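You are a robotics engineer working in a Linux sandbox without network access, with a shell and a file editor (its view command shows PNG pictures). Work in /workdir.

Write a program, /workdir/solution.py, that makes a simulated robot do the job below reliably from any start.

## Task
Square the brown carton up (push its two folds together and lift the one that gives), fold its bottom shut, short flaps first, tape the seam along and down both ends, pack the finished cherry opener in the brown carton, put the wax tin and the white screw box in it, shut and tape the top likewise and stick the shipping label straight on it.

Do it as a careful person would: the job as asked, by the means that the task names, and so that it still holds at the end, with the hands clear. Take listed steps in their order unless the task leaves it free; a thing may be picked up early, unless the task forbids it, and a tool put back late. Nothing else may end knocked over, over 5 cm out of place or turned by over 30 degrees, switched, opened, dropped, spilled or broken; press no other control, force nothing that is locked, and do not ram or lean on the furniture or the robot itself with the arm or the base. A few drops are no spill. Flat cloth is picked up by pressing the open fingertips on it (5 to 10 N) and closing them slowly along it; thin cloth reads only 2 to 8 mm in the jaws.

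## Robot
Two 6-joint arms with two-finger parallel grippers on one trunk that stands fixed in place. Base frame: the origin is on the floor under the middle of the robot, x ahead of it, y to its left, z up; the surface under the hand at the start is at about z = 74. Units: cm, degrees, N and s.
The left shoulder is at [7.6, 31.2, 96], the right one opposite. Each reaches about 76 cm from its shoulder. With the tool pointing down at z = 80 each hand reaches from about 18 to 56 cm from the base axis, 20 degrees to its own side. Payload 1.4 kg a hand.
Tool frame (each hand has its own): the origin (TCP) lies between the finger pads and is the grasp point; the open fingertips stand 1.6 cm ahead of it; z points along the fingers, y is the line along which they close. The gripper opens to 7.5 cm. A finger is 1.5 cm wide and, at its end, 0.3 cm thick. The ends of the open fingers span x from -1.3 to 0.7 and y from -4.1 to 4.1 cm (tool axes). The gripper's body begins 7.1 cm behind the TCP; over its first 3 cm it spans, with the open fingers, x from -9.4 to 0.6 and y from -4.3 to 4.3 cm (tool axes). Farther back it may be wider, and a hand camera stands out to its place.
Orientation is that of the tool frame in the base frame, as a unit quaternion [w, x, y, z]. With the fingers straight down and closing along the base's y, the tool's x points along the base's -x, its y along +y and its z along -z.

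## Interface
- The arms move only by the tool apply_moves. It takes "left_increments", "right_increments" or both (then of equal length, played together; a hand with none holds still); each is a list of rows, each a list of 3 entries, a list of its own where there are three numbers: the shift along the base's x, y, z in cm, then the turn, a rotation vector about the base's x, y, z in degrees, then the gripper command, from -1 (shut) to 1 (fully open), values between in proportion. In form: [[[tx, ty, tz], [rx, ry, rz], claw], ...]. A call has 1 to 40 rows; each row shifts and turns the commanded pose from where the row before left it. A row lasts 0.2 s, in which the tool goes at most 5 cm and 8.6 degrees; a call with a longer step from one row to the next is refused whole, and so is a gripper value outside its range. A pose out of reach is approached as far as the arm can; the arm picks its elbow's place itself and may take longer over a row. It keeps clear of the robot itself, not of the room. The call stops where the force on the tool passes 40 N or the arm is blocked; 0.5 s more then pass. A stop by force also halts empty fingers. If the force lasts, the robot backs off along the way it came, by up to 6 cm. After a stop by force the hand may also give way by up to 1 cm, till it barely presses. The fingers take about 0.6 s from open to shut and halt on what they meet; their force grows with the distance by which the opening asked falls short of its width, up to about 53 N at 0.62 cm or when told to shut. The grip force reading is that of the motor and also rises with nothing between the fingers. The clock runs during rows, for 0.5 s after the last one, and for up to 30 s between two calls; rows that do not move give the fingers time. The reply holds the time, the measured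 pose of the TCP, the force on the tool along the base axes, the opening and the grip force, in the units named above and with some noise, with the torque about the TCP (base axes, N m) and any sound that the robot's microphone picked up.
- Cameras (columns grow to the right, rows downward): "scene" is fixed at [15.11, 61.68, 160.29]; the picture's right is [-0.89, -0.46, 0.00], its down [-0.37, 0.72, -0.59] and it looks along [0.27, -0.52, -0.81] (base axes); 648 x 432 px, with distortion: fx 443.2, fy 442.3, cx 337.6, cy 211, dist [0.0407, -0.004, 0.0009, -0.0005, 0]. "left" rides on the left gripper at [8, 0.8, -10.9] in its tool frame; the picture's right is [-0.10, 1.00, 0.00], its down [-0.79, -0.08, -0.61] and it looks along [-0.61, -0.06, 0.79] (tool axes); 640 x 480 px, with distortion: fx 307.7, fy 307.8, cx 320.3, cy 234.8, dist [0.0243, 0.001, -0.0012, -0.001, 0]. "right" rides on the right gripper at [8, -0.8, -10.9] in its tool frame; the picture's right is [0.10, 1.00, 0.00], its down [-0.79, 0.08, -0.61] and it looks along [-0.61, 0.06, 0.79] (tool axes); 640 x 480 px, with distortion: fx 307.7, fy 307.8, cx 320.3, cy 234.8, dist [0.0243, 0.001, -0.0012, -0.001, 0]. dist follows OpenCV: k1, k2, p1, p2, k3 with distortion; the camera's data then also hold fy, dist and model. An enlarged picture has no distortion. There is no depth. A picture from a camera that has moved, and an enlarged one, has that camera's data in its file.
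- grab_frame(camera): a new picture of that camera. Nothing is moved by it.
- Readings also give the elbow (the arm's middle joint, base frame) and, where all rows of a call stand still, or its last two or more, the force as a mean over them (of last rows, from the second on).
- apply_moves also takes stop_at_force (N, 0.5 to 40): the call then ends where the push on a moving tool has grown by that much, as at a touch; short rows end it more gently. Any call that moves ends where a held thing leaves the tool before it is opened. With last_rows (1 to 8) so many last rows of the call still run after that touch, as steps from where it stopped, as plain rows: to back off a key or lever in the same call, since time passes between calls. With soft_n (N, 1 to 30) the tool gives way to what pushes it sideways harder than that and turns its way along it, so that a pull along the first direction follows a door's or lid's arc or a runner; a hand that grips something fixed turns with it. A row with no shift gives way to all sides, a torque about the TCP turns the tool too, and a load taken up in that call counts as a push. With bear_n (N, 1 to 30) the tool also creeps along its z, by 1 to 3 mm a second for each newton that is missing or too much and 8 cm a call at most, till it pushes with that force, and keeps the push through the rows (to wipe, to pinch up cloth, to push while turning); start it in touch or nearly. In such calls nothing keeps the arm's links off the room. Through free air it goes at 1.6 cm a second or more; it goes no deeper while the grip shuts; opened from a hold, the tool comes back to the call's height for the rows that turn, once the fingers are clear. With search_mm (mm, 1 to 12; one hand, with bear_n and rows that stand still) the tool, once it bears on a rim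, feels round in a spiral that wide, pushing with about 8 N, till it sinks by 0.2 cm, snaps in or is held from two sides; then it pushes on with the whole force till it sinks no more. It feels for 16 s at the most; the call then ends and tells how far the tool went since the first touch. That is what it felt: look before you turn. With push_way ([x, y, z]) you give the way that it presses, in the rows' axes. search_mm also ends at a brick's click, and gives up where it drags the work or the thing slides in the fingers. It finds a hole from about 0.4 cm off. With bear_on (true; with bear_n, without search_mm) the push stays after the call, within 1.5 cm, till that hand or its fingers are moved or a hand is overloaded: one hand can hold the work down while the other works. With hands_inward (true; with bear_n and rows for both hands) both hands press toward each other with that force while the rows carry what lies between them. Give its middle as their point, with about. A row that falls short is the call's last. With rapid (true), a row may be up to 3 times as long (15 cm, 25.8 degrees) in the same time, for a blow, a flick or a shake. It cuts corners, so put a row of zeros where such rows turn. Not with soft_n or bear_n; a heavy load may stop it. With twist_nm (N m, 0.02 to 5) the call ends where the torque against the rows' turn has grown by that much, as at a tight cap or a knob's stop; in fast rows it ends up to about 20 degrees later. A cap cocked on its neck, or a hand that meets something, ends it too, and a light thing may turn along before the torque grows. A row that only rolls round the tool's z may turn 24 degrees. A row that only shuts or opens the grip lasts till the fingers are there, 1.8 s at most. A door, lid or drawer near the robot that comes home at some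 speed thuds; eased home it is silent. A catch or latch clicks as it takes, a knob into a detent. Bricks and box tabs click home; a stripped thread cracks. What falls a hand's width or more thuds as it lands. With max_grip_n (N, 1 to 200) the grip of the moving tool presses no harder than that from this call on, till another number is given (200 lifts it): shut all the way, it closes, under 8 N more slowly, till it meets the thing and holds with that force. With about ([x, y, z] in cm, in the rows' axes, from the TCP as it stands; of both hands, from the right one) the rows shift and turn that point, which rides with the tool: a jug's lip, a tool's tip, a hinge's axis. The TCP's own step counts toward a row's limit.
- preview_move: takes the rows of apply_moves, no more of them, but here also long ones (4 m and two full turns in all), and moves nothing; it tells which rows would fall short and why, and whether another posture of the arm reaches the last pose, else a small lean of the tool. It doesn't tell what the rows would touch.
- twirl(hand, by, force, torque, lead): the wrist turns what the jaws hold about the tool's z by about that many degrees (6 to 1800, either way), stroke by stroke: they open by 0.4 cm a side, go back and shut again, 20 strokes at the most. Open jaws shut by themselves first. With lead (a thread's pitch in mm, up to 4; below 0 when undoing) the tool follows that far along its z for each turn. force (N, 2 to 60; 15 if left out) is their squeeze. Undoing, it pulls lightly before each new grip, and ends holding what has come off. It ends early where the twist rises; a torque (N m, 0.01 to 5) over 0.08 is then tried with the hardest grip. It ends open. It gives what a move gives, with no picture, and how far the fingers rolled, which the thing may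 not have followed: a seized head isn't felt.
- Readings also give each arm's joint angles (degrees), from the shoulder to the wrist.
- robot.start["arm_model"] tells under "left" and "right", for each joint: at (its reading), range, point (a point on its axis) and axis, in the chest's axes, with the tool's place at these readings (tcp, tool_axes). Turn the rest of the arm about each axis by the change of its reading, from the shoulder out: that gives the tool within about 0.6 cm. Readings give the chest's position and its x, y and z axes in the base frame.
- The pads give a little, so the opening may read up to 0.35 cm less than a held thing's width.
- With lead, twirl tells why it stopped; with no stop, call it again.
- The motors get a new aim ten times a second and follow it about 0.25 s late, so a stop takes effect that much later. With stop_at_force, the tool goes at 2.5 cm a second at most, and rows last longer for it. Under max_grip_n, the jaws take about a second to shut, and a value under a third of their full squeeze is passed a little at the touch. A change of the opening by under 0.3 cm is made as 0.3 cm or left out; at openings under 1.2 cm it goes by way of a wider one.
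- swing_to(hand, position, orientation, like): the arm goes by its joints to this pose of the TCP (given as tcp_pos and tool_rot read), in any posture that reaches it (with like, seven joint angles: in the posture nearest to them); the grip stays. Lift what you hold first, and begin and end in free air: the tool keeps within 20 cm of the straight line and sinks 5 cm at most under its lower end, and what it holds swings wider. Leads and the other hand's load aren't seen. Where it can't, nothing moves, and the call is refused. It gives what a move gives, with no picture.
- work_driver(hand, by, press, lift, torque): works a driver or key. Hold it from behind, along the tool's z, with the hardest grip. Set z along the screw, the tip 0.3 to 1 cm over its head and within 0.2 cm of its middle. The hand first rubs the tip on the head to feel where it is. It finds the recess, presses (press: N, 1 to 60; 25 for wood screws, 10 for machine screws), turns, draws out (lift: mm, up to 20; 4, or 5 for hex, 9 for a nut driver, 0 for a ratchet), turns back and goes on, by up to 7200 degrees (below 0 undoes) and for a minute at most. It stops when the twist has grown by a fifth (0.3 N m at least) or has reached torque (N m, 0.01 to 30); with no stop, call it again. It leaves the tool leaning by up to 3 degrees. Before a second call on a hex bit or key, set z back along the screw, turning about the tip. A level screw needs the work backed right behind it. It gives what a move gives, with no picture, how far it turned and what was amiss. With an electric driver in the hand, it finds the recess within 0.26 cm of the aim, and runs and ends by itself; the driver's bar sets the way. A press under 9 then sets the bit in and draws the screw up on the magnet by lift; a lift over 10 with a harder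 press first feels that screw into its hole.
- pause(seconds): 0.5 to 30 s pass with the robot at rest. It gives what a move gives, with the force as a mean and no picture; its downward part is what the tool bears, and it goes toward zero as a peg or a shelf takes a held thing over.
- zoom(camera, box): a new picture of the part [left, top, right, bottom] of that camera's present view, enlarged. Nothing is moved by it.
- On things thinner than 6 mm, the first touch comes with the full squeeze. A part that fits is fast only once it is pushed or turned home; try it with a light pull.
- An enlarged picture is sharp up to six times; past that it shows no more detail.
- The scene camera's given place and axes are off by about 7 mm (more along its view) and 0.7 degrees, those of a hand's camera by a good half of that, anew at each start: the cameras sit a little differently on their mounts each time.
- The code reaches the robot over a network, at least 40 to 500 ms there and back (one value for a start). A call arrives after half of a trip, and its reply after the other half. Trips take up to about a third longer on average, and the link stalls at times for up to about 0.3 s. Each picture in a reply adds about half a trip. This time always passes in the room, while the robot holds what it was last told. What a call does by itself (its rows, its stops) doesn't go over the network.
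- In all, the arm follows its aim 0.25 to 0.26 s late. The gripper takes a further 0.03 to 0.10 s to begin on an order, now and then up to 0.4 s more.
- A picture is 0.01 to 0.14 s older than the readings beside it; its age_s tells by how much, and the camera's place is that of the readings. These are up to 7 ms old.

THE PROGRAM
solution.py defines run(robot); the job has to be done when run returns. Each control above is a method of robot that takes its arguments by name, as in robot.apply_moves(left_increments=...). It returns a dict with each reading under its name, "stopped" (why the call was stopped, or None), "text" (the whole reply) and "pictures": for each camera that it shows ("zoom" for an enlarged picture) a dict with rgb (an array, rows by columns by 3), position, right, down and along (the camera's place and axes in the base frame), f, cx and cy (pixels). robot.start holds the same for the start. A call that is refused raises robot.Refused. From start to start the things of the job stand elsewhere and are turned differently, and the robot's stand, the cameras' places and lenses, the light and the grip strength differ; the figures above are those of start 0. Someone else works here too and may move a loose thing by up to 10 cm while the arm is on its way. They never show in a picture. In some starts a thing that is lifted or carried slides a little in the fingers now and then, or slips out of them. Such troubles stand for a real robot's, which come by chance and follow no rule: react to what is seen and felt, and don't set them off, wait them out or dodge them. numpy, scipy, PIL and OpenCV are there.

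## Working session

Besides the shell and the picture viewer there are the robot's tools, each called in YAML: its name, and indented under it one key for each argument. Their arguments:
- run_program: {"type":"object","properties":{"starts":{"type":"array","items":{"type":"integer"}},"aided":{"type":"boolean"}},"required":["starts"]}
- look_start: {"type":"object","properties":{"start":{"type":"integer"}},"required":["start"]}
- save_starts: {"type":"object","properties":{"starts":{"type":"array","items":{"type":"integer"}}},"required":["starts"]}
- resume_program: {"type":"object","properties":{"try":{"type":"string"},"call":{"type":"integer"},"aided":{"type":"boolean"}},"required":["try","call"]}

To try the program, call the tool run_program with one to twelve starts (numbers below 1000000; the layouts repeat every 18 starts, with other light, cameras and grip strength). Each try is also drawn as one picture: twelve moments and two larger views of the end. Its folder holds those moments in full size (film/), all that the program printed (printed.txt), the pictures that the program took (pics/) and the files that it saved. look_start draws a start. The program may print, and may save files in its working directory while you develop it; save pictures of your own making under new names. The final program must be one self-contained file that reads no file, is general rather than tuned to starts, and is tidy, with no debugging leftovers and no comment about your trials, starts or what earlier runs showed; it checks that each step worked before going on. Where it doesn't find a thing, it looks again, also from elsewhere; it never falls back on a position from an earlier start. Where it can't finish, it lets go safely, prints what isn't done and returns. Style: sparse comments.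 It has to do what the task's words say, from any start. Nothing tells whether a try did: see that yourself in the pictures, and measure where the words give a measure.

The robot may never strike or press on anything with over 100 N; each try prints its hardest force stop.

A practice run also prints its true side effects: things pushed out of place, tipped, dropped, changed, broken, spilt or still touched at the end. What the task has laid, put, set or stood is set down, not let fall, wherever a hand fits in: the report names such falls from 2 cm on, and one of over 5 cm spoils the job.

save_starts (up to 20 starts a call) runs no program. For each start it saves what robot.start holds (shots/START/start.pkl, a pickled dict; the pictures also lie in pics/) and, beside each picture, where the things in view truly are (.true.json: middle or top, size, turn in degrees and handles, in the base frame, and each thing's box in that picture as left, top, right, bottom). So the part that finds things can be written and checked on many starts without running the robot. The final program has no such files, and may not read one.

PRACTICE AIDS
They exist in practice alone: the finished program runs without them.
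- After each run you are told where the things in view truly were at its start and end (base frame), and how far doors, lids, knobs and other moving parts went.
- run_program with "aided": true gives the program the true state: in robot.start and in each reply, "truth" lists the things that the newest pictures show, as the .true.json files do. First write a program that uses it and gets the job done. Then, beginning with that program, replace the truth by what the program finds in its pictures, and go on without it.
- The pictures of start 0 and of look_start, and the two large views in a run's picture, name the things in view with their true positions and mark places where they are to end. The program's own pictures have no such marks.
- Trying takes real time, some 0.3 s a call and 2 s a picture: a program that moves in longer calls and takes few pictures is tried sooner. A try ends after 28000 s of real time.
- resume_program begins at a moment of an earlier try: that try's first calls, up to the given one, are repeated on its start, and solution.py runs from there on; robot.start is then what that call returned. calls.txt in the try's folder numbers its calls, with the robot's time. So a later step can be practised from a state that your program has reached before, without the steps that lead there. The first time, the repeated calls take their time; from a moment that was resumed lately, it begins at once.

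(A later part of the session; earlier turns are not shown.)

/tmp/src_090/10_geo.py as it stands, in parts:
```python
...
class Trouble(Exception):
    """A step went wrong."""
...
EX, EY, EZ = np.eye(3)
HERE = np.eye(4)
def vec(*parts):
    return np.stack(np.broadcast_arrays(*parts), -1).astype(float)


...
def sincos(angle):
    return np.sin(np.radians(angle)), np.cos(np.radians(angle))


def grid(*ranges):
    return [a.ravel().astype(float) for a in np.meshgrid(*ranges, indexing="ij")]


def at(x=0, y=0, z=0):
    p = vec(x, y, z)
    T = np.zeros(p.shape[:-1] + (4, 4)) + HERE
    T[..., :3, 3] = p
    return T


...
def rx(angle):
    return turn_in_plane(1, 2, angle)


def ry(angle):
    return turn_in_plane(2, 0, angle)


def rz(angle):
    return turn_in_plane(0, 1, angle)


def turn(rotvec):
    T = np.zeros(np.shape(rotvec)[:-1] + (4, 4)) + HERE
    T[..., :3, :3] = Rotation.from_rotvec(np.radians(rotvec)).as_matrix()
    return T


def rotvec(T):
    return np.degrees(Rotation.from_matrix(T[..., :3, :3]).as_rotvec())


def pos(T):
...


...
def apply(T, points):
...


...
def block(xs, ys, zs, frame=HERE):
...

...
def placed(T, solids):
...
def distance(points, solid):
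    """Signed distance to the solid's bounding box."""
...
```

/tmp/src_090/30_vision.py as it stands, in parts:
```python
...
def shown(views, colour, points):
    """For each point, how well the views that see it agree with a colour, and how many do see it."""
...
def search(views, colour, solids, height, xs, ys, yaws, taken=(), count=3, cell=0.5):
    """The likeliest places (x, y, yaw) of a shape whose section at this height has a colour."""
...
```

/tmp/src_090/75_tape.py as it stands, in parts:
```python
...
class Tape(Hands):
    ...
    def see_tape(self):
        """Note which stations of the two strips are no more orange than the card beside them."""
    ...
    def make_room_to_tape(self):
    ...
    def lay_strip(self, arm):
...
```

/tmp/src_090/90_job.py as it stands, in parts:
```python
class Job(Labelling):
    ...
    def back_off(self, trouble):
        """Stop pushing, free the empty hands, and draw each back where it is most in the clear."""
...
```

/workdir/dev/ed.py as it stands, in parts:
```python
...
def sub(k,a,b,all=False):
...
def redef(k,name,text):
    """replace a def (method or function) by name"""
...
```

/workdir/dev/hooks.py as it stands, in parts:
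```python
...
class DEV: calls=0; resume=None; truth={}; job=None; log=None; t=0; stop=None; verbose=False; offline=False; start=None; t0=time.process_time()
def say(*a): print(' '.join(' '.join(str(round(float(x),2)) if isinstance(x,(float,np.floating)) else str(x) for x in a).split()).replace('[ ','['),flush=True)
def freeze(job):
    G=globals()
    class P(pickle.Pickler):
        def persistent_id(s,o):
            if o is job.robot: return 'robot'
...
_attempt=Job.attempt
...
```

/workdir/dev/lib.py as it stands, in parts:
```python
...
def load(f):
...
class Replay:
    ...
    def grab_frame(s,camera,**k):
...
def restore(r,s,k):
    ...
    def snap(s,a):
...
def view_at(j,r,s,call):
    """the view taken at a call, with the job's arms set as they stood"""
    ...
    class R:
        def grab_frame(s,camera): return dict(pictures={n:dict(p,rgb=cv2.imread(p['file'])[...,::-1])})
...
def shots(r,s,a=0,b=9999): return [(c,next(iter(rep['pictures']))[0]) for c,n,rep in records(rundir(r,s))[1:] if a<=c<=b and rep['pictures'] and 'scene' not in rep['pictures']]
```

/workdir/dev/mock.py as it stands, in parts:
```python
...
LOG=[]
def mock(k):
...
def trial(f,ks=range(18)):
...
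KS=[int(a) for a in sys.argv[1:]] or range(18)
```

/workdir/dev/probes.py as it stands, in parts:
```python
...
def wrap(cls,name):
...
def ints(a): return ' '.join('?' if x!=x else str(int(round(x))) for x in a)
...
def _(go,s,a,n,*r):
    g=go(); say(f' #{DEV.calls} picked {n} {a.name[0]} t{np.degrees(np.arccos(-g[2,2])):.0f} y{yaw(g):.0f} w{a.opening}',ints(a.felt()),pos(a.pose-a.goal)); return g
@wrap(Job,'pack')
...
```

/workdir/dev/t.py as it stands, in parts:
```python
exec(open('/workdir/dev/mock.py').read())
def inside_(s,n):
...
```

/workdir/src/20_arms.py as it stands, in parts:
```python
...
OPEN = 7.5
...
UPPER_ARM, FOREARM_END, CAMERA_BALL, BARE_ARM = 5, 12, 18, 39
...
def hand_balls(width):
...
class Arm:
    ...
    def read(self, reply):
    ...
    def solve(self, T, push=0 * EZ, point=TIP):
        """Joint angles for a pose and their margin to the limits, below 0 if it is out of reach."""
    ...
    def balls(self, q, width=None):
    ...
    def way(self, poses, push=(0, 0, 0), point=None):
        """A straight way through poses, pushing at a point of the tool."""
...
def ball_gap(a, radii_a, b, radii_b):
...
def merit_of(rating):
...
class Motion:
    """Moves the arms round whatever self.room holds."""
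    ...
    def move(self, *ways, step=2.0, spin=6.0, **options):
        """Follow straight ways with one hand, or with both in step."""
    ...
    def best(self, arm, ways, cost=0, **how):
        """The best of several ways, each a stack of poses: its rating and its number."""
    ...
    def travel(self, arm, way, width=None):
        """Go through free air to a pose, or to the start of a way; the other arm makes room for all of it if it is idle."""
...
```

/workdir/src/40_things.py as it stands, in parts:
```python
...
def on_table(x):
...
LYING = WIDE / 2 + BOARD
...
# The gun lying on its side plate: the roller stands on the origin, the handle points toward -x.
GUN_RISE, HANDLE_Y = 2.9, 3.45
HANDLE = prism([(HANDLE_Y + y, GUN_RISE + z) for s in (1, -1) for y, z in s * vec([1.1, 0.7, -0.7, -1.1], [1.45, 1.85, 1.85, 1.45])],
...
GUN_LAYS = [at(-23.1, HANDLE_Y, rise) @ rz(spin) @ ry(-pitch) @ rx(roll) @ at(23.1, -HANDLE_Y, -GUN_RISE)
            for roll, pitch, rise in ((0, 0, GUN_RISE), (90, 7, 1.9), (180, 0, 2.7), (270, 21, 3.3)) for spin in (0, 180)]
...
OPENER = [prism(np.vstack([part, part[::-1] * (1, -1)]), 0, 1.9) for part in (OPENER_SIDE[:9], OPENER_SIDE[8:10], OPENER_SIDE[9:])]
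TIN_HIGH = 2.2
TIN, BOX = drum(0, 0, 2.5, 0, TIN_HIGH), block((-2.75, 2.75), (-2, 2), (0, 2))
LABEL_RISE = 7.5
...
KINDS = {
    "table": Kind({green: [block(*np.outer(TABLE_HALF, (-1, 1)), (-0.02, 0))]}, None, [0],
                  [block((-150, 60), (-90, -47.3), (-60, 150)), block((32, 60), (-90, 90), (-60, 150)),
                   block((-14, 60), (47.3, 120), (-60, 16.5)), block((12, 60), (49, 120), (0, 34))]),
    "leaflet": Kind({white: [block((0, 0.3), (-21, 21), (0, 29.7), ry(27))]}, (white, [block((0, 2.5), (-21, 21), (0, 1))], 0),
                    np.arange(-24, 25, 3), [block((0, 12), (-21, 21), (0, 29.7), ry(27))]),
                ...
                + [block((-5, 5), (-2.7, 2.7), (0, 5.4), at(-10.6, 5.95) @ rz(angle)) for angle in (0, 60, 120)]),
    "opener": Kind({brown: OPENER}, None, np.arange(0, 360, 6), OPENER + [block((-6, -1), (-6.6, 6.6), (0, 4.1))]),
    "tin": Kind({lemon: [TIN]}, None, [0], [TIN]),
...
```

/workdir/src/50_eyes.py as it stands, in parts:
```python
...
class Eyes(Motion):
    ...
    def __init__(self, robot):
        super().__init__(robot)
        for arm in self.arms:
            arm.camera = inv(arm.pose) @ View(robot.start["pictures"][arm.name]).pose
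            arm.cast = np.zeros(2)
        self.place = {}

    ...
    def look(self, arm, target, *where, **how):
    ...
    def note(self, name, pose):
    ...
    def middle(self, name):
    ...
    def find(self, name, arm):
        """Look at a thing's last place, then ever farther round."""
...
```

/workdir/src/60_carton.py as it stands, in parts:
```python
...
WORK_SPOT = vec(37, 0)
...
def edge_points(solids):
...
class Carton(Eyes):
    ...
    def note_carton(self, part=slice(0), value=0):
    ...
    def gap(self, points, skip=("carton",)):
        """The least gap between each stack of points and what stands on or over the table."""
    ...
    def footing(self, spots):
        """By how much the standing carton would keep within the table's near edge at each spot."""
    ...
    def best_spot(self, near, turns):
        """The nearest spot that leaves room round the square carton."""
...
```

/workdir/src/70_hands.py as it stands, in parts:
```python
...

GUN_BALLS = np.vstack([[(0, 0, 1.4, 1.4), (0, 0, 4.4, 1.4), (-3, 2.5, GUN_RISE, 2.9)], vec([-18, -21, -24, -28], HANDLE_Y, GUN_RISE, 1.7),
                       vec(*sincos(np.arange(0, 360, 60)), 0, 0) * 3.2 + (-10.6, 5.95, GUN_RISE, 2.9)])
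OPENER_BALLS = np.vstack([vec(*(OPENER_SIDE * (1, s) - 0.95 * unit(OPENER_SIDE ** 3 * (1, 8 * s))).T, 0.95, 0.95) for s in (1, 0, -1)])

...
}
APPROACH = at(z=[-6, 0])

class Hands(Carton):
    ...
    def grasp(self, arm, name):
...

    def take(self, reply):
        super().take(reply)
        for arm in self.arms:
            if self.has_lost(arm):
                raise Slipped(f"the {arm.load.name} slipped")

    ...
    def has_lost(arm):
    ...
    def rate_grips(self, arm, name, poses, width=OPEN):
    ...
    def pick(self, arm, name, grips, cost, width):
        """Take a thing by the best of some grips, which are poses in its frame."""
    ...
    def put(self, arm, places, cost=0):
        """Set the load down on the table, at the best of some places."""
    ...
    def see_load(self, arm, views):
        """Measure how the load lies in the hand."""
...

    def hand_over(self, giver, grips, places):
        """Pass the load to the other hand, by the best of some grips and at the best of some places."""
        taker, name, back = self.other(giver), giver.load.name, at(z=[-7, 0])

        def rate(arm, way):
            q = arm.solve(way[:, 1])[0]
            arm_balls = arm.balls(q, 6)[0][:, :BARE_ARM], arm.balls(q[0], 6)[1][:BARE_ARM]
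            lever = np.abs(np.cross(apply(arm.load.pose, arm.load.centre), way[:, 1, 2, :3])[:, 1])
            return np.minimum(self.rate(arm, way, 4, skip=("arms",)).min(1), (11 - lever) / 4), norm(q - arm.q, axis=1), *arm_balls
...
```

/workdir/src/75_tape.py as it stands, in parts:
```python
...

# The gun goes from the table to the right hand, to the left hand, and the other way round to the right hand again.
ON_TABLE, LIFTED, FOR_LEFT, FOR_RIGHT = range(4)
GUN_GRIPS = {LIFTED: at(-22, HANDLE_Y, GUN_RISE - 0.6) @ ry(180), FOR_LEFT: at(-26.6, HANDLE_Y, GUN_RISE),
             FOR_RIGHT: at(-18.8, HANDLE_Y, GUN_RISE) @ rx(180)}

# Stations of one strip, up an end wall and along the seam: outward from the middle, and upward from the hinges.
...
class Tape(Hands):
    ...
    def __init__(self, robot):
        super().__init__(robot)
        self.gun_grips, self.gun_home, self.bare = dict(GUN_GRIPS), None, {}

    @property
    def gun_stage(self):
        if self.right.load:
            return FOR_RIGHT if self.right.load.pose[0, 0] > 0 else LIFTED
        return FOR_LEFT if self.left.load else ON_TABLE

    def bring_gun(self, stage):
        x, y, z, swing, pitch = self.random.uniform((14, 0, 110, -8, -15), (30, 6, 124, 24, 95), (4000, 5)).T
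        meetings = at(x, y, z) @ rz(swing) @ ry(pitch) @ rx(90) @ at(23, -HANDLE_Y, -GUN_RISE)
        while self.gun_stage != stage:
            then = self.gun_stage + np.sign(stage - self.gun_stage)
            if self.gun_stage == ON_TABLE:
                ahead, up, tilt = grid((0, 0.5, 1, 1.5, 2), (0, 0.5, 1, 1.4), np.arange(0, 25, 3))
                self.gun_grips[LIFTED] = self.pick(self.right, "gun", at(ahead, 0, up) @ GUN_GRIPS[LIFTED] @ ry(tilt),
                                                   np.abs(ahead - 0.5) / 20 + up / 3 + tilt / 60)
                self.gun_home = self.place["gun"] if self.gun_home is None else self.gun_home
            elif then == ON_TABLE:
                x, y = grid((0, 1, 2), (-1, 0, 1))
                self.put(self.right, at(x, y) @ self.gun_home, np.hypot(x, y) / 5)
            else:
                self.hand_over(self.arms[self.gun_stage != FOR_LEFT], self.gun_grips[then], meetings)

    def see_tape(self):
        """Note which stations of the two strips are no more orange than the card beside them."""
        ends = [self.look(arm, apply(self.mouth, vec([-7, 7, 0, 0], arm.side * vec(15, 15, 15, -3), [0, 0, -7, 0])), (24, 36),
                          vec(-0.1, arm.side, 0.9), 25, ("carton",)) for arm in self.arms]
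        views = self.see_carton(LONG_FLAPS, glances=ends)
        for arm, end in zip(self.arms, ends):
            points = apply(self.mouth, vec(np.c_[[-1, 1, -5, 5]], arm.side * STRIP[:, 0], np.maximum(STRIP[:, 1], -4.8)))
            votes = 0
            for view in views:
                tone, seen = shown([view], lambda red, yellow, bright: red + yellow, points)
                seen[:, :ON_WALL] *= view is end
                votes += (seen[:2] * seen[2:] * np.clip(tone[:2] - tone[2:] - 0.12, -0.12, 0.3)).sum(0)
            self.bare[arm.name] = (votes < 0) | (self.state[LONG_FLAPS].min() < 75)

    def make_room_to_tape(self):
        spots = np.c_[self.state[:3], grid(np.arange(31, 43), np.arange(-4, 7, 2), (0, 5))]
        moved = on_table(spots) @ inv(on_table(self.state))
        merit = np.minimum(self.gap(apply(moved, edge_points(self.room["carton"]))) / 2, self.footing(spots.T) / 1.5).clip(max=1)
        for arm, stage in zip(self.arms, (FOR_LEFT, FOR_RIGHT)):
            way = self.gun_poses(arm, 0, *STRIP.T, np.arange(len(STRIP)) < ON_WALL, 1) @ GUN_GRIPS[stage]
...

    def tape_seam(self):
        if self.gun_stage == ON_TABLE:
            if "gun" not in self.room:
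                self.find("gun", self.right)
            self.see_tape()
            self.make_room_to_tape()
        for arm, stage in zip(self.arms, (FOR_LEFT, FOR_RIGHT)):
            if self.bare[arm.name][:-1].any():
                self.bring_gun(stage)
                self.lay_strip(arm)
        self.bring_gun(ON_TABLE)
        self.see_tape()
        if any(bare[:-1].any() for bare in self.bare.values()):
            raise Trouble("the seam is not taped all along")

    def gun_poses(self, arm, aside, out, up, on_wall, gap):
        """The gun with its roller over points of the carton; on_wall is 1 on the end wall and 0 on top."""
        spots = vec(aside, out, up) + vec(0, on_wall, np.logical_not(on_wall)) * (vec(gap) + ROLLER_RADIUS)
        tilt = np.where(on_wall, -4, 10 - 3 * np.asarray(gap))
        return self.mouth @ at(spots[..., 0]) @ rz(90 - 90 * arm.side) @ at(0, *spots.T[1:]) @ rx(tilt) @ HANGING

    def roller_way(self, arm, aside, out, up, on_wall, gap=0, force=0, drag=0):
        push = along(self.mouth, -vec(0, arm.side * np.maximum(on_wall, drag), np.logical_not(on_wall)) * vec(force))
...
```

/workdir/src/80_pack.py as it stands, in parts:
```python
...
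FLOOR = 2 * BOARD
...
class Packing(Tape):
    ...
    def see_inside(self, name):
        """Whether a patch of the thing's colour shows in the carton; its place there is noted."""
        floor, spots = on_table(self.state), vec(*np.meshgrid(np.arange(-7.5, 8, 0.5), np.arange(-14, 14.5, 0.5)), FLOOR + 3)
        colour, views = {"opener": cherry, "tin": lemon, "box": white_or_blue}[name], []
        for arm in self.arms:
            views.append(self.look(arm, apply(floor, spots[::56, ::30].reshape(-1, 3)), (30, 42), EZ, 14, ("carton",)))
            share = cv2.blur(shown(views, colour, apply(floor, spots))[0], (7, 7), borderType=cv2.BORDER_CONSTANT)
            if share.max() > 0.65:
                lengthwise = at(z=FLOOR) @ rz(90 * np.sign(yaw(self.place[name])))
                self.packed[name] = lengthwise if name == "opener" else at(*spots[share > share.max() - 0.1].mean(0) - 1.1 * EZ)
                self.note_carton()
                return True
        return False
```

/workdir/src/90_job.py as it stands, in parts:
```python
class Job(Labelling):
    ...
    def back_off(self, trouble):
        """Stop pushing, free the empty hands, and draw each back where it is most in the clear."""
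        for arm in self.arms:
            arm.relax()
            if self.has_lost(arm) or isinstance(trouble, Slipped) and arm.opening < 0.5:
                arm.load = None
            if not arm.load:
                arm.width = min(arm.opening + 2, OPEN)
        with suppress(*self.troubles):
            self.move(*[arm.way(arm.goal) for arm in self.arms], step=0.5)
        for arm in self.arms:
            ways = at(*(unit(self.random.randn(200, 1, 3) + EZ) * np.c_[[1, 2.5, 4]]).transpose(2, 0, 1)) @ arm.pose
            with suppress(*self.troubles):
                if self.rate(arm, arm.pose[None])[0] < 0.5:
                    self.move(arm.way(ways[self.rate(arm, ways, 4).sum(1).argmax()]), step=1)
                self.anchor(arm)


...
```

```bash
cd /workdir && python3 - <<'E'
exec(open('/workdir/dev/ed.py').read())
redef(70,'hand_over','''
    def meeting(self, giver, grip, places):
        """The best of some places for the other hand to take the load by a grip: its merit, the grip and the place."""
        taker = self.other(giver)
        self.hold(taker, giver.load.name, grip)
        ways = [(arm, places[:, None] @ inv(arm.load.pose) @ REACH_IN) for arm in self.arms]
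        rating = np.min([self.rate(arm, way, 4, skip=("arms",)) for arm, way in ways], (0, 2))
        good = np.argsort(rating)[-200:]
        postures = [(arm, arm.solve(way[good, 1])[0]) for arm, way in ways]
        (left, radii), (right, _) = (arm.balls(q, 6) for arm, q in postures)
        apart = [ball_gap(a[:, :FOREARM_END], radii[:FOREARM_END], b, radii) / 3 for a, b in ((left, right), (right, left))]
        merit = np.min([rating[good], *apart], 0) - sum(norm(q - arm.q, axis=1) for arm, q in postures) / 2000
        taker.load = None
        return merit.max(), grip, places[good[merit.argmax()]]

    def hand_over(self, giver, grips, places):
        taker, name = self.other(giver), giver.load.name
        _, grip, place = max((self.meeting(giver, grip, places) for grip in grips), key=lambda option: option[0])
        self.travel(giver, place @ inv(giver.load.pose))
        self.travel(taker, place @ grip @ REACH_IN[0], 6)
        self.see_load(giver, [self.snap(taker)])
        self.move(taker.way(giver.pose @ giver.load.pose @ grip @ REACH_IN), step=1.5)
        self.grasp(taker, name)
        self.hold(taker, name, grip)
        giver.load = None
        self.move(giver.way(giver.goal), taker.way(taker.goal), step=0.7, batch=3)
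        self.grip(giver, 6)
        self.move(giver.way(giver.goal @ REACH_IN[0]), step=1.5)
        giver.idle = True
''')
sub(70,"APPROACH = at(z=[-6, 0])","APPROACH, REACH_IN = at(z=[-6, 0]), at(z=[-7, 0])")
sub(75,'''# The gun goes from the table to the right hand, to the left hand, and the other way round to the right hand again.
ON_TABLE, LIFTED, FOR_LEFT, FOR_RIGHT = range(4)
GUN_GRIPS = {LIFTED: at(-22, HANDLE_Y, GUN_RISE - 0.6) @ ry(180), FOR_LEFT: at(-26.6, HANDLE_Y, GUN_RISE),
             FOR_RIGHT: at(-18.8, HANDLE_Y, GUN_RISE) @ rx(180)}
''','''def handle_grips(x, side, tilt=0, spin=0):
    return at(x, HANDLE_Y, GUN_RISE) @ rx(side) @ ry(tilt) @ rz(spin)


def both_fit(a, b):
    """Whether two hands can hold the handle by these grips, and either of them open."""
    wide, shut = hand_balls(6), hand_balls(2.2)
    return np.minimum(*[ball_gap(apply(one, wide[:, :3]), wide[:, 3], apply(other, shut[:, :3]), shut[:, 3])
                        for one, other in ((a, b), (b, a))]) > 0.8


# The gun goes from the table to the right hand, to the left hand, and the other way round to the right hand again.
ON_TABLE, LIFTED, FOR_LEFT, FOR_RIGHT, AWRY = range(5)
GUN_GRIPS = {LIFTED: at(z=-0.6) @ handle_grips(-22, 180, 0, 180), FOR_LEFT: handle_grips(-26.6, 0), FOR_RIGHT: handle_grips(-18.8, 180)}
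''')
sub(75,"        self.gun_grips, self.gun_home, self.bare = dict(GUN_GRIPS), None, {}\n","        self.gun_home, self.bare = None, {}\n")
redef(75,'gun_stage','''
    def gun_stage(self):
        for stage, arm in zip(GUN_GRIPS, (self.right, self.left, self.right)):
            if arm.load and norm(pos(arm.load.pose @ GUN_GRIPS[stage])) < 3 and norm(rotvec(arm.load.pose @ GUN_GRIPS[stage])) < 45:
                return stage
        return AWRY if self.left.load or self.right.load else ON_TABLE

    @staticmethod
    def lifting_grips():
        ahead, up, tilt = grid((0, 0.5, 1, 1.5, 2), (0, 0.5, 1, 1.4), np.arange(0, 25, 3))
        return at(ahead, 0, up) @ GUN_GRIPS[LIFTED] @ ry(tilt), np.abs(ahead - 0.5) / 20 + up / 3 + tilt / 60

    def lift_gun(self):
        """With the right hand in the usual way if that can be done, else with either hand in any way."""
        x, side, askew, tilt, spin = grid((-22.5, -24), np.arange(0, 360, 90), (0, -12, 12), np.arange(-30, 41, 10), (0, 180))
        odd = handle_grips(x, side + askew, tilt, spin) @ at(z=-0.3), 2.5 + np.abs(askew) / 30 + np.abs(tilt) / 80 - (x + 22.5) / 5, 5.8
        options = [(self.right, *self.lifting_grips(), 4.8), (self.right, *odd), (self.left, *odd)]
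        merits = [(self.rate_grips(arm, "gun", self.place["gun"] @ grips, width) - cost).max() for arm, grips, cost, width in options]
        arm, *how = options[np.argmax(merits)]
        self.pick(arm, "gun", *how)

    def gun_places(self):
        """Where the gun may be put back, and what each place costs."""
        x, y, spin = grid((0, 1, 2), (-1, 0, 1, 3), (0, -12, 12))
        return at(x, y) @ self.gun_home @ at(*GUN_MIDDLE) @ rz(spin) @ at(*-GUN_MIDDLE), norm(vec(x, y, spin / 5), axis=1) / 5

    def grips_toward(self, stage):
        """The grip for a stage; in the right hand's first one, the gun must go back to its place."""
        if stage != LIFTED:
            return [GUN_GRIPS[stage]]
        (grips, cost), (places, far) = self.lifting_grips(), self.gun_places()
        return [grips[np.argmax((self.rate_grips(self.right, "gun", places @ grips[:, None], 4.8) - far).max(1) - cost)]]

    def righting_grips(self, giver):
        """The other hand's grips that lead to a usual one in the fewest passes."""
        grips, hand = handle_grips(*grid((-18.8, -22.5, -26.6), np.arange(0, 360, 90), (0, 40, 90), (0, 180))), hand_balls(6)
        grips = grips[ball_gap(apply(grips, hand[:, :3]), hand[:, 3], ROLL_BALLS[:, :3], ROLL_BALLS[:, 3]) > 1]
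        grips = np.array([*GUN_GRIPS.values(), *grips[(grips[:, 0, 2] < 0.9) | (grips[:, 0, 3] < -26)], inv(giver.load.pose)])
        fits, passes = both_fit(grips[:, None], grips), np.full((2, len(grips)), 9)
        passes[[1, 0, 1], [0, 1, 2]] = 0
        for _ in range(3):
            passes = np.minimum(passes, np.where(fits, passes[::-1, None] + 1, 9).min(2))
        passes = np.where(fits[-1], passes[int(giver is self.left)], 99)
        return grips[passes == passes.min()]
''')
redef(75,'bring_gun','''
    def bring_gun(self, stage):
        x, y, z, swing, pitch, roll = self.random.uniform((14, 0, 110, -8, -15, 0), (30, 6, 124, 24, 95, 360), (4000, 6)).T
        level, anyhow = (at(x, y, z) @ T @ at(23, -HANDLE_Y, -GUN_RISE)
                         for T in (rz(swing) @ ry(pitch) @ rx(90), at(6, -3) @ rz(11 * swing) @ ry(pitch) @ rx(roll)))
        while self.gun_stage != stage:
            giver, then = self.left if self.left.load else self.right, self.gun_stage + np.sign(stage - self.gun_stage)
            if self.gun_stage == ON_TABLE:
                self.lift_gun()
            elif self.gun_stage == AWRY:
                self.hand_over(giver, self.righting_grips(giver), anyhow)
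            elif then == ON_TABLE:
                self.put(giver, *self.gun_places())
            else:
                self.hand_over(giver, self.grips_toward(then), level)

    def hold(self, arm, name, grip):
        if name == "gun" and self.gun_home is None:
            self.gun_home = self.place[name]
        super().hold(arm, name, grip)

    def gun_astray(self):
        moved = inv(self.gun_home) @ self.place["gun"]
        return norm(apply(moved, GUN_MIDDLE) - GUN_MIDDLE) > 4.3 or norm(rotvec(moved)) > 24
''')
redef(75,'tape_seam','''
    def tape_seam(self):
        if self.gun_stage == ON_TABLE:
            if "gun" not in self.room:
                self.find("gun", self.right)
            self.see_tape()
            self.make_room_to_tape()
        for arm, stage in zip(self.arms, (FOR_LEFT, FOR_RIGHT)):
            if self.bare[arm.name][:-1].any():
                self.bring_gun(stage)
                self.lay_strip(arm)
        if self.gun_astray():
            self.bring_gun(FOR_LEFT)
        self.bring_gun(ON_TABLE)
        self.find("gun", self.right)
        self.see_tape()
        if self.gun_astray():
            raise Trouble("the tape gun is not back in its place")
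        if any(bare[:-1].any() for bare in self.bare.values()):
            raise Trouble("the seam is not taped all along")
        self.gun_home = None
''')
sub(70,'''GUN_BALLS = np.vstack([[(0, 0, 1.4, 1.4), (0, 0, 4.4, 1.4), (-3, 2.5, GUN_RISE, 2.9)], vec([-18, -21, -24, -28], HANDLE_Y, GUN_RISE, 1.7),
                       vec(*sincos(np.arange(0, 360, 60)), 0, 0) * 3.2 + (-10.6, 5.95, GUN_RISE, 2.9)])
''','''ROLL_BALLS = vec(*sincos(np.arange(0, 360, 60)), 0, 0) * 3.2 + (-10.6, 5.95, GUN_RISE, 2.9)
GUN_BALLS = np.vstack([(0, 0, 1.4, 1.4), (0, 0, 4.4, 1.4), (-3, 2.5, GUN_RISE, 2.9), vec([-18, -21, -24, -28], HANDLE_Y, GUN_RISE, 1.7), ROLL_BALLS])
''')
sub(40,"GUN_RISE, HANDLE_Y = 2.9, 3.45","GUN_RISE, HANDLE_Y, GUN_MIDDLE = 2.9, 3.45, vec(-14.1, 5.1, 0)")
sub(90,'''            if self.has_lost(arm) or isinstance(trouble, Slipped) and arm.opening < 0.5:
                arm.load = None
''','''            if self.has_lost(arm) or arm.load and isinstance(trouble, Slipped) and arm.opening < 0.5:
                self.lose(arm)
''')
sub(70,'''    def take(self, reply):''','''    def lose(self, arm):
        """Note the spot under the hand as the first to search."""
        name, arm.load = arm.load.name, None
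        if name != "label":
            self.place[name] = at(*(pos(arm.pose) - self.middle(name))[:2]) @ self.place[name]

    def take(self, reply):''')
sub(80,'''            share = cv2.blur(shown(views, colour, apply(floor, spots))[0], (7, 7), borderType=cv2.BORDER_CONSTANT)
''','''            share = cv2.blur(shown(views, colour, apply(floor, spots))[0] * free, (7, 7), borderType=cv2.BORDER_CONSTANT)
''')
sub(80,'''        for arm in self.arms:
            views.append(self.look(arm, apply(floor, spots[::56''','''        free = name == "opener" or distance(spots, placed(self.packed["opener"], [TRUCK])[0]) > 0.3
        for arm in self.arms:
            views.append(self.look(arm, apply(floor, spots[::56''')
sub(40,"OPENER + [block((-6, -1), (-6.6, 6.6), (0, 4.1))])","OPENER + [TRUCK])")
sub(40,"TIN_HIGH = 2.2\n","TRUCK = block((-6, -1), (-6.6, 6.6), (0, 4.1))\nTIN_HIGH = 2.2\n")
E
python3 dev/build.py
cat > dev/d1.py <<'E'
exec(open('/workdir/dev/lib.py').read())
ims=[]
for r,s in ((90,71),(90,50),(90,51),(90,52),(90,37),(89,8),(89,11),(89,12),(89,13),(84,2),(84,4),(84,7),(83,0)):
    out=[]
    for k in (8,9,10):
        j=restore(r,s,k); c=max(c for c,h in shots(r,s,0,DEV.calls)); v=view_at(j,r,s,c)
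        floor, spots = on_table(j.state), vec(*np.meshgrid(np.arange(-7.5, 8, 0.5), np.arange(-14, 14.5, 0.5)), FLOOR + 3)
        free=distance(spots, placed(j.packed["opener"], [TRUCK])[0]) > 0.3
        for col in (lemon,white_or_blue):
            S=shown([v],col,apply(floor,spots))[0]
            out.append('/'.join(f'{cv2.blur(S*m,(7,7),borderType=cv2.BORDER_CONSTANT).max():.2f}' for m in (1,free)))
        out.append('|')
    print(r,s,*out)
E
dev/py dev/d1.py
```

```text
2155 lines
90 71 0.34/0.00 0.90/0.35 | 0.98/0.98 0.89/0.37 | 0.97/0.97 0.79/0.40 |
90 50 0.36/0.00 0.87/0.31 | 0.91/0.91 0.60/0.21 | 0.35/0.19 1.00/1.00 |
90 51 0.39/0.00 0.78/0.34 | 1.00/1.00 0.74/0.38 | 0.30/0.12 1.00/1.00 |
90 52 0.35/0.00 0.36/0.36 | 0.87/0.87 0.50/0.35 | 0.44/0.08 1.00/1.00 |
90 37 0.40/0.00 0.43/0.43 | 1.00/1.00 0.78/0.38 | 0.44/0.44 0.96/0.96 |
89 8 0.41/0.00 0.24/0.24 | 0.97/0.97 0.19/0.19 | 1.00/1.00 1.00/1.00 |
89 11 0.15/0.00 0.81/0.37 | 0.74/0.74 0.85/0.40 | 0.30/0.04 1.00/1.00 |
89 12 0.33/0.00 0.41/0.41 | 1.00/1.00 0.54/0.39 | 1.00/1.00 1.00/1.00 |
89 13 0.40/0.00 0.85/0.36 | 0.99/0.99 0.74/0.34 | 0.32/0.12 1.00/1.00 |
84 2 0.32/0.00 0.73/0.38 | 1.00/1.00 0.71/0.41 | 0.33/0.05 1.00/1.00 |
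84 4 0.34/0.00 0.78/0.34 | 0.74/0.74 0.76/0.37 | 0.87/0.87 1.00/1.00 |
84 7 0.39/0.00 0.09/0.02 | 0.76/0.76 0.41/0.10 | 0.25/0.25 1.00/1.00 |
83 0 0.33/0.00 0.95/0.34 | 1.00/1.00 0.59/0.13 | 0.91/0.91 1.00/1.00 |
```

```bash
cd /workdir && python3 - <<'E'
exec(open('/workdir/dev/ed.py').read())
sub(80,"share.max() > 0.65","share.max() > 0.6")
sub(75,"self.gun_home, self.bare = None, {}","self.gun_home, self.gun_in_use, self.bare = HERE, False, {}")
sub(75,'''        if name == "gun" and self.gun_home is None:
            self.gun_home = self.place[name]
''','''        if name == "gun" and not self.gun_in_use:
            self.gun_home, self.gun_in_use = self.place[name] if self.gun_astray() else self.gun_home, True
''')
sub(75,"        self.gun_home = None\n","        self.gun_in_use = False\n")
E
python3 dev/build.py
cat > dev/t2.py <<'E'
exec(open('/workdir/dev/mock.py').read())
def desc(a):
    g=inv(a.load.pose); return f'{a.name[0]}({g[0,3]:.0f} z{ints(g[:3,2]*9)} x{g[0,0]:.0f})'
@wrap(Job,'meeting')
def _(go,s,*a): r=go(); s.mm=max(getattr(s,'mm',-9),r[0]); return r
@wrap(Job,'hand_over')
def _(go,s,g,*a): s.mm=-9; go(); LOG.append(f'>{s.mm:.2f} {desc(s.other(g))}')
@wrap(Job,'pick')
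def _(go,s,a,*r): go(); LOG.append('pick '+desc(a))
def choose(s,arm,ways,cost=0,old=Motion.choose,**how):
    k=old(s,arm,ways,cost,**how)
    if s.best(arm,ways,cost,**how)[0]<-.2: raise Trouble('no room')
    return k
Motion.choose=choose
N=[0]
def f(j):
    N[0]+=1; R=np.random.RandomState(N[0]+100*KS[0])
    for a in j.arms: a.base=at(-.7); a.idle=True
    j.turns=R.choice([1,-1]); j.sealed=j.turns<0; j.state[3:]=90,53,95,53,95; j.note_carton(slice(3),j.best_spot(WORK_SPOT,j.turns))
    if j.sealed:
        for n in('opener','tin','box'): del j.room[n]
    j.gun_home=j.place['gun']; j.gun_in_use=True; del j.room['gun']
    while True:
        k=R.choice([0,0,2,4,4,6]); p=vec(R.uniform(25,50),R.uniform(-40,35),R.uniform(0,360)); P=on_table(p)@at(*-GUN_MIDDLE)@GUN_LAYS[k]; E=edge_points(placed(P,KINDS['gun'].bulk))
        if j.gap(E,())>.5 and j.footing(E).min()>-LYING-2: break
    j.note('gun',P); LOG.append(f'lay{k//2} {ints(p)}:')
    j.bring_gun(FOR_LEFT); j.bring_gun(ON_TABLE); LOG.append(j.gun_astray())
WARN=0;trial(f,KS)
E
dev/both dev/t2.py
```

```text
2155 lines
Traceback (most recent call last):
  File "/workdir/dev/t2.py", line 28, in <module>
    WARN=0;trial(f,KS)
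           ~~~~~^^^^^^
  File "<string>", line 69, in trial
  File "/workdir/dev/t2.py", line 27, in f
    j.bring_gun(FOR_LEFT); j.bring_gun(ON_TABLE); LOG.append(j.gun_astray())
    ~~~~~~~~~~~^^^^^^^^^^
  File "/workdir/src/75_tape.py", line 86, in bring_gun
    self.lift_gun()
    ~~~~~~~~~~~~~^^
  File "/workdir/src/75_tape.py", line 53, in lift_gun
    self.pick(arm, "gun", *how)
    ~~~~~~~~~^^^^^^^^^^^^^^^^^^
  File "probes.py", line 15, in <lambda>
    N=[0]
    
  File "/workdir/dev/t2.py", line 9, in _
    def _(go,s,a,*r): go(); LOG.append('pick '+desc(a))
                      ~~^^
  File "probes.py", line 15, in <lambda>
    N=[0]
    
  File "probes.py", line 15, in <lambda>
    N=[0]
    
  File "probes.py", line 99, in _
TypeError: 'NoneType' object is not subscriptable
Traceback (most recent call last):
  File "/workdir/dev/t2.py", line 28, in <module>
    WARN=0;trial(f,KS)
           ~~~~~^^^^^^
  File "<string>", line 69, in trial
  File "/workdir/dev/t2.py", line 27, in f
    j.bring_gun(FOR_LEFT); j.bring_gun(ON_TABLE); LOG.append(j.gun_astray())
    ~~~~~~~~~~~^^^^^^^^^^
  File "/workdir/src/75_tape.py", line 86, in bring_gun
    self.lift_gun()
    ~~~~~~~~~~~~~^^
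  File "/workdir/src/75_tape.py", line 53, in lift_gun
    self.pick(arm, "gun", *how)
    ~~~~~~~~~^^^^^^^^^^^^^^^^^^
  File "probes.py", line 15, in <lambda>
    N=[0]
    
  File "/workdir/dev/t2.py", line 9, in _
    def _(go,s,a,*r): go(); LOG.append('pick '+desc(a))
                      ~~^^
  File "probes.py", line 15, in <lambda>
    N=[0]
    
  File "probes.py", line 15, in <lambda>
    N=[0]
    
  File "probes.py", line 99, in _
TypeError: 'NoneType' object is not subscriptable
```

```bash
cd /workdir && python3 - <<'E'
exec(open('/workdir/dev/ed.py').read())
sub('probes.py',"    g=go(); say(f' #{DEV.calls} picked","    go(); g=inv(a.load.pose); say(f' #{DEV.calls} picked")
E
dev/both dev/t2.py 2>&1 | cut -c1-330
```

```text
0 lay2 43 -40 109: pick r(-22 z-3 0 8 x1) >0.92 l(-27 z0 -9 0 x1) >-0.27 r(-22 z0 0 -9 x-1) >0.92 l(-27 z0 0 9 x1) >0.98 r(-20 z0 0 -9 x-1) False | 100s cpu3
1 lay3 31 -35 358: choose:r-1.4(carton@0) !! no room choose<pick<<lambda><_<<lambda><<lambda><_<<lambda><lift_gun<bring_gun | 0s cpu0
2 lay2 34 -33 235: pick r(-22 z-3 0 8 x1) >0.92 l(-27 z0 -9 0 x1) >-0.26 r(-22 z0 0 -9 x-1) >0.92 l(-27 z0 0 9 x1) >0.98 r(-22 z0 0 -9 x-1) False | 105s cpu4
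3 lay2 34 -34 91: pick r(-22 z0 0 9 x1) >0.66 l(-27 z9 0 0 x0) >0.90 r(-19 z0 0 -9 x1) >0.92 l(-27 z0 0 9 x1) >0.90 r(-20 z0 0 -9 x-1) False | 121s cpu3
4 lay0 46 27 345: pick l(-22 z0 0 -9 x-1) >0.73 r(-19 z0 0 9 x1) >0.87 l(-27 z6 -7 0 x1) >0.54 r(-22 z0 0 -9 x-1) >0.92 l(-27 z0 0 9 x1) >0.98 r(-21 z0 0 -9 x-1) False | 127s cpu4
5 lay0 50 -33 219: pick r(-22 z-2 0 -9 x1) >0.87 l(-27 z0 0 9 x1) >0.86 r(-22 z0 0 -9 x-1) False | 73s cpu2
6 lay3 43 -29 237: choose:r-0.1(carton@1) pick r(-24 z-3 8 -2 x1) >0.77 l(-27 z0 -9 0 x1) >-0.34 r(-22 z0 0 -9 x-1) >0.92 l(-27 z0 0 9 x1) >0.98 r(-22 z0 0 -9 x-1) False | 110s cpu2
7 lay2 49 25 191: pick l(-22 z-3 0 8 x1) >0.88 r(-19 z0 0 -9 x1) >0.95 l(-27 z0 0 9 x1) >0.89 r(-20 z0 0 -9 x-1) False | 83s cpu2
8 lay0 45 -36 209: pick r(-22 z-4 0 -8 x1) >0.87 l(-27 z0 0 9 x1) >0.10 r(-21 z-4 0 -8 x-1) False | 66s cpu2
9 lay1 46 26 177: pick l(-22 z-2 -9 0 x1) >0.84 r(-19 z0 9 0 x-1) >-0.01 l(-27 z0 0 9 x1) >0.81 r(-22 z0 0 -9 x-1) False | 88s cpu2
10 lay3 29 -33 35: pick r(-22 z0 9 0 x-1) >-0.18 l(-27 z0 0 9 x1) >0.81 r(-21 z0 0 -9 x-1) False | 70s cpu2
11 lay0 45 -37 138: pick r(-22 z-2 0 -9 x1) >0.88 l(-27 z0 0 9 x1) >0.90 r(-22 z0 0 -9 x-1) False | 66s cpu2
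12 lay3 44 30 236: choose:l-0.3(table@1) !! no room choose<pick<<lambda><_<<lambda><<lambda><_<<lambda><lift_gun<bring_gun | 0s cpu0
13 lay0 44 -26 26: pick r(-22 z0 0 -9 x-1) >0.85 l(-27 z0 0 9 x1) >0.99 r(-20 z-1 0 -9 x-1) False | 62s cpu2
14 lay0 39 -38 153: pick r(-22 z-2 0 -9 x1) >0.89 l(-27 z0 0 9 x1) >0.90 r(-22 z0 0 -9 x-1) False | 64s cpu1
15 lay1 46 -21 194: choose:r-0.4(joint@0 q3) !! no room choose<pick<<lambda><_<<lambda><<lambda><_<<lambda><lift_gun<bring_gun | 0s cpu0
16 lay3 41 17 177: pick l(-22 z-3 8 0 x1) >0.77 r(-19 z6 -7 0 x-1) >0.92 l(-27 z0 0 9 x1) >0.91 r(-22 z0 0 -9 x-1) False | 80s cpu2
17 lay1 44 -38 157: choose:r-0.3(label@1) !! no room choose<pick<<lambda><_<<lambda><<lambda><_<<lambda><lift_gun<bring_gun | 0s cpu0
```

```bash
cd /workdir && python3 - <<'E'
exec(open('/workdir/dev/ed.py').read())
sub(70,'''    def hand_over(self, giver, grips, places):
        taker, name = self.other(giver), giver.load.name
        _, grip, place = max((self.meeting(giver, grip, places) for grip in grips), key=lambda option: option[0])
''','''    def hand_over(self, giver, places, grips, cost=0):
        taker, name = self.other(giver), giver.load.name
        meetings = [self.meeting(giver, grip, places) for grip in grips]
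        _, grip, place = meetings[np.argmax(vec(*[merit for merit, _, _ in meetings]) - cost)]
''')
sub(70,"merit = np.min([rating[good], *apart], 0) -","merit = merit_of(np.min([rating[good], *apart], 0)) -")
sub(75,'''"""The other hand's grips that lead to a usual one in the fewest passes."""''','''"""The other hand's grips that lead to a usual one in few passes, and what those cost."""''')
sub(75,'''        return grips[passes == passes.min()]''','''        few = passes <= passes.min() + 1
        return grips[few], 0.7 * passes[few]''')
redef(75,'bring_gun','''
    def bring_gun(self, stage):
        for _ in range(9):
            if self.gun_stage == stage:
                return
            giver, then = self.left if self.left.load else self.right, self.gun_stage + np.sign(stage - self.gun_stage)
            if self.gun_stage == ON_TABLE:
                self.lift_gun()
            elif self.gun_stage == AWRY:
                self.hand_over(giver, self.meeting_places((18, -10, 104, 0, -15, 0), (36, 10, 124, 360, 90, 360)), *self.righting_grips(giver))
            elif then == ON_TABLE:
                self.put(giver, *self.gun_places())
            else:
                self.hand_over(giver, self.meeting_places((14, 0, 110, -8, -15, 90), (30, 6, 124, 24, 95, 90)), [self.grip_for(then)])
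        raise Trouble("the tape gun could not be brought into the right grip")

    def meeting_places(self, low, high):
        x, y, z, swing, pitch, roll = self.random.uniform(low, high, (4000, 6)).T
        return at(x, y, z) @ rz(swing) @ ry(pitch) @ rx(roll) @ inv(handle_grips(-23, 0))
''')
redef(75,'grips_toward','''
    def grip_for(self, stage):
        """The grip for a stage; the right hand's first one must let it lay the gun back."""
        if stage != LIFTED:
            return GUN_GRIPS[stage]
        (grips, cost), (places, far) = self.lifting_grips(), self.gun_places()
        return grips[np.argmax((self.rate_grips(self.right, "gun", places @ grips[:, None], 4.8) - far).max(1) - cost)]
''')
E
dev/both dev/t2.py 2>&1 | cut -c1-250
cat > dev/x3.py <<'E'
# drop the gun in a given lay, then let the job go on
def drop(job,lay,p,arm_stage=LIFTED,high=7):
    job.bring_gun(arm_stage); a=job.left if job.left.load else job.right
    R=job.random; n=6000
    P=on_table((p[0]+R.uniform(-6,6,n),p[1]+R.uniform(-6,6,n),p[2]+R.uniform(-p[3],p[3],n)))@at(z=high+R.uniform(0,8,n))@turn(R.randn(n,3)*10)@at(*-GUN_MIDDLE)@GUN_LAYS[2*lay]
    k=job.choose(a,(P@inv(a.load.pose))[:,None],P[:,2,3]/30,width=OPEN,skip=('arms',)); job.travel(a,P[k]@inv(a.load.pose))
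    job.grip(a,OPEN); job.move(a.way(a.goal@at(z=-2)))
    try: job.grip(a,0)
    except Trouble as e: job.back_off(e)
    job.robot.grab_frame(camera='scene'); say('dropped',{k:v for k,v in DEV.truth.get('blue tape gun',{}).items() if k in('centre','yaw','tilt','call')})
def desc(a):
    g=inv(a.load.pose); return f'{a.name[0]}({g[0,3]:.0f} z{ints(g[:3,2]*9)} x{g[0,0]:.0f}) o{a.opening}'
@wrap(Job,'hand_over')
def _(go,s,g,*a): go(); say(f' #{DEV.calls} passed',desc(s.other(g)))
def start(job,k):
    for d in DROPS:
        drop(job,*d)
        def step():
            if job.gun_stage==ON_TABLE: job.find('gun',job.right); P=job.place['gun']; say('found',apply(P,GUN_MIDDLE+2.9*EZ),P[:3,0],P[:3,2],{k:v for k,v in DEV.truth.get('blue tape gun',{}).items() if k in('centre','yaw','tilt','call')})
            job.bring_gun(FOR_LEFT)
        _attempt(job,k,step)
    job.bring_gun(ON_TABLE); job.find('gun',job.right); say('astray',job.gun_astray())
DEV.start=start
DROPS=[(2,(40,28,0,180),FOR_LEFT),(3,(40,-32,180,60),FOR_RIGHT,10),(0,(40,-32,180,50),FOR_RIGHT),(2,(40,-30,0,180),FOR_RIGHT,22)]
E
cat dev/x.py; python3 dev/build.py x.py x3.py from=90:50:5
```

```text
0 lay2 43 -40 109: pick r(-22 z-3 0 8 x1) >0.92 l(-27 z0 -9 0 x1) >0.90 r(-19 z6 7 0 x-1) >0.96 l(-27 z6 -7 0 x1) >0.89 r(-22 z0 0 -9 x-1) >0.94 l(-27 z0 0 9 x1) >0.98 r(-20 z0 0 -9 x-1) False | 133s cpu6
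1 lay3 31 -35 358: choose:r-1.4(carton@0) !! no room choose<pick<<lambda><_<<lambda><<lambda><_<<lambda><lift_gun<bring_gun | 0s cpu0
2 lay2 34 -33 235: pick r(-22 z-3 0 8 x1) >0.93 l(-27 z0 -9 0 x1) >0.88 r(-19 z6 7 0 x-1) >0.96 l(-27 z0 -9 0 x1) >0.62 r(-19 z6 7 0 x-1) >0.84 l(-27 z6 -7 0 x1) >0.94 r(-22 z0 9 0 x-1) >0.87 l(-27 z6 -7 0 x1) !! the tape gun could not be brought int
3 lay2 34 -34 91: pick r(-22 z0 0 9 x1) >0.87 l(-27 z9 0 0 x0) >0.58 r(-19 z0 0 -9 x1) >0.90 l(-27 z0 0 9 x1) >0.89 r(-20 z0 0 -9 x-1) False | 113s cpu4
4 lay0 46 27 345: pick l(-22 z0 0 -9 x-1) >0.92 r(-19 z0 0 9 x1) >0.90 l(-27 z6 -7 0 x1) >0.88 r(-22 z0 0 -9 x-1) >0.94 l(-27 z0 0 9 x1) >0.98 r(-21 z0 0 -9 x-1) False | 129s cpu6
5 lay0 50 -33 219: pick r(-22 z-2 0 -9 x1) >0.65 l(-27 z0 0 9 x1) >0.88 r(-22 z0 0 -9 x-1) False | 69s cpu3
6 lay3 43 -29 237: choose:r-0.1(carton@1) pick r(-24 z-3 8 -2 x1) >0.58 l(-27 z0 -9 0 x1) >0.89 r(-19 z6 7 0 x-1) >0.96 l(-27 z6 -7 0 x1) >0.89 r(-22 z0 0 -9 x-1) >0.94 l(-27 z0 0 9 x1) >0.97 r(-22 z0 0 -9 x-1) False | 136s cpu4
7 lay2 49 25 191: pick l(-22 z-3 0 8 x1) >0.88 r(-19 z0 0 -9 x1) >0.95 l(-27 z0 0 9 x1) >0.89 r(-20 z0 0 -9 x-1) False | 84s cpu2
8 lay0 45 -36 209: pick r(-22 z-4 0 -8 x1) >0.92 l(-27 z0 0 9 x1) >-0.22 r(-21 z-4 0 -8 x-1) False | 66s cpu4
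9 lay1 46 26 177: pick l(-22 z-2 -9 0 x1) >0.84 r(-19 z6 7 0 x-1) >0.96 l(-27 z0 0 9 x1) >0.82 r(-22 z0 0 -9 x-1) False | 97s cpu3
10 lay3 29 -33 35: pick r(-22 z0 9 0 x-1) >0.83 l(-27 z6 -7 0 x1) >0.92 r(-19 z6 7 0 x-1) >0.96 l(-27 z6 -7 0 x1) >0.89 r(-22 z0 9 0 x-1) >0.91 l(-27 z6 -7 0 x1) >0.92 r(-22 z0 0 -9 x-1) >0.92 l(-27 z0 0 9 x1) >0.98 r(-21 z0 0 -9 x-1) False | 188s cp
11 lay0 45 -37 138: pick r(-22 z-2 0 -9 x1) >0.88 l(-27 z0 0 9 x1) >0.90 r(-22 z0 0 -9 x-1) False | 69s cpu3
12 lay3 44 30 236: choose:l-0.3(table@1) !! no room choose<pick<<lambda><_<<lambda><<lambda><_<<lambda><lift_gun<bring_gun | 0s cpu0
13 lay0 44 -26 26: pick r(-22 z0 0 -9 x-1) >0.85 l(-27 z0 0 9 x1) >0.99 r(-20 z-1 0 -9 x-1) False | 62s cpu2
14 lay0 39 -38 153: pick r(-22 z-2 0 -9 x1) >0.90 l(-27 z0 0 9 x1) >0.90 r(-22 z0 0 -9 x-1) False | 65s cpu2
15 lay1 46 -21 194: choose:r-0.4(joint@0 q3) !! no room choose<pick<<lambda><_<<lambda><<lambda><_<<lambda><lift_gun<bring_gun | 0s cpu0
16 lay3 41 17 177: pick l(-22 z-3 8 0 x1) >0.83 r(-19 z6 -7 0 x-1) >0.93 l(-27 z0 0 9 x1) >0.88 r(-22 z0 0 -9 x-1) False | 82s cpu3
17 lay1 44 -38 157: choose:r-0.3(label@1) !! no room choose<pick<<lambda><_<<lambda><<lambda><_<<lambda><lift_gun<bring_gun | 0s cpu0
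once(5)
resume 090_start50 call 168
2187 lines
```

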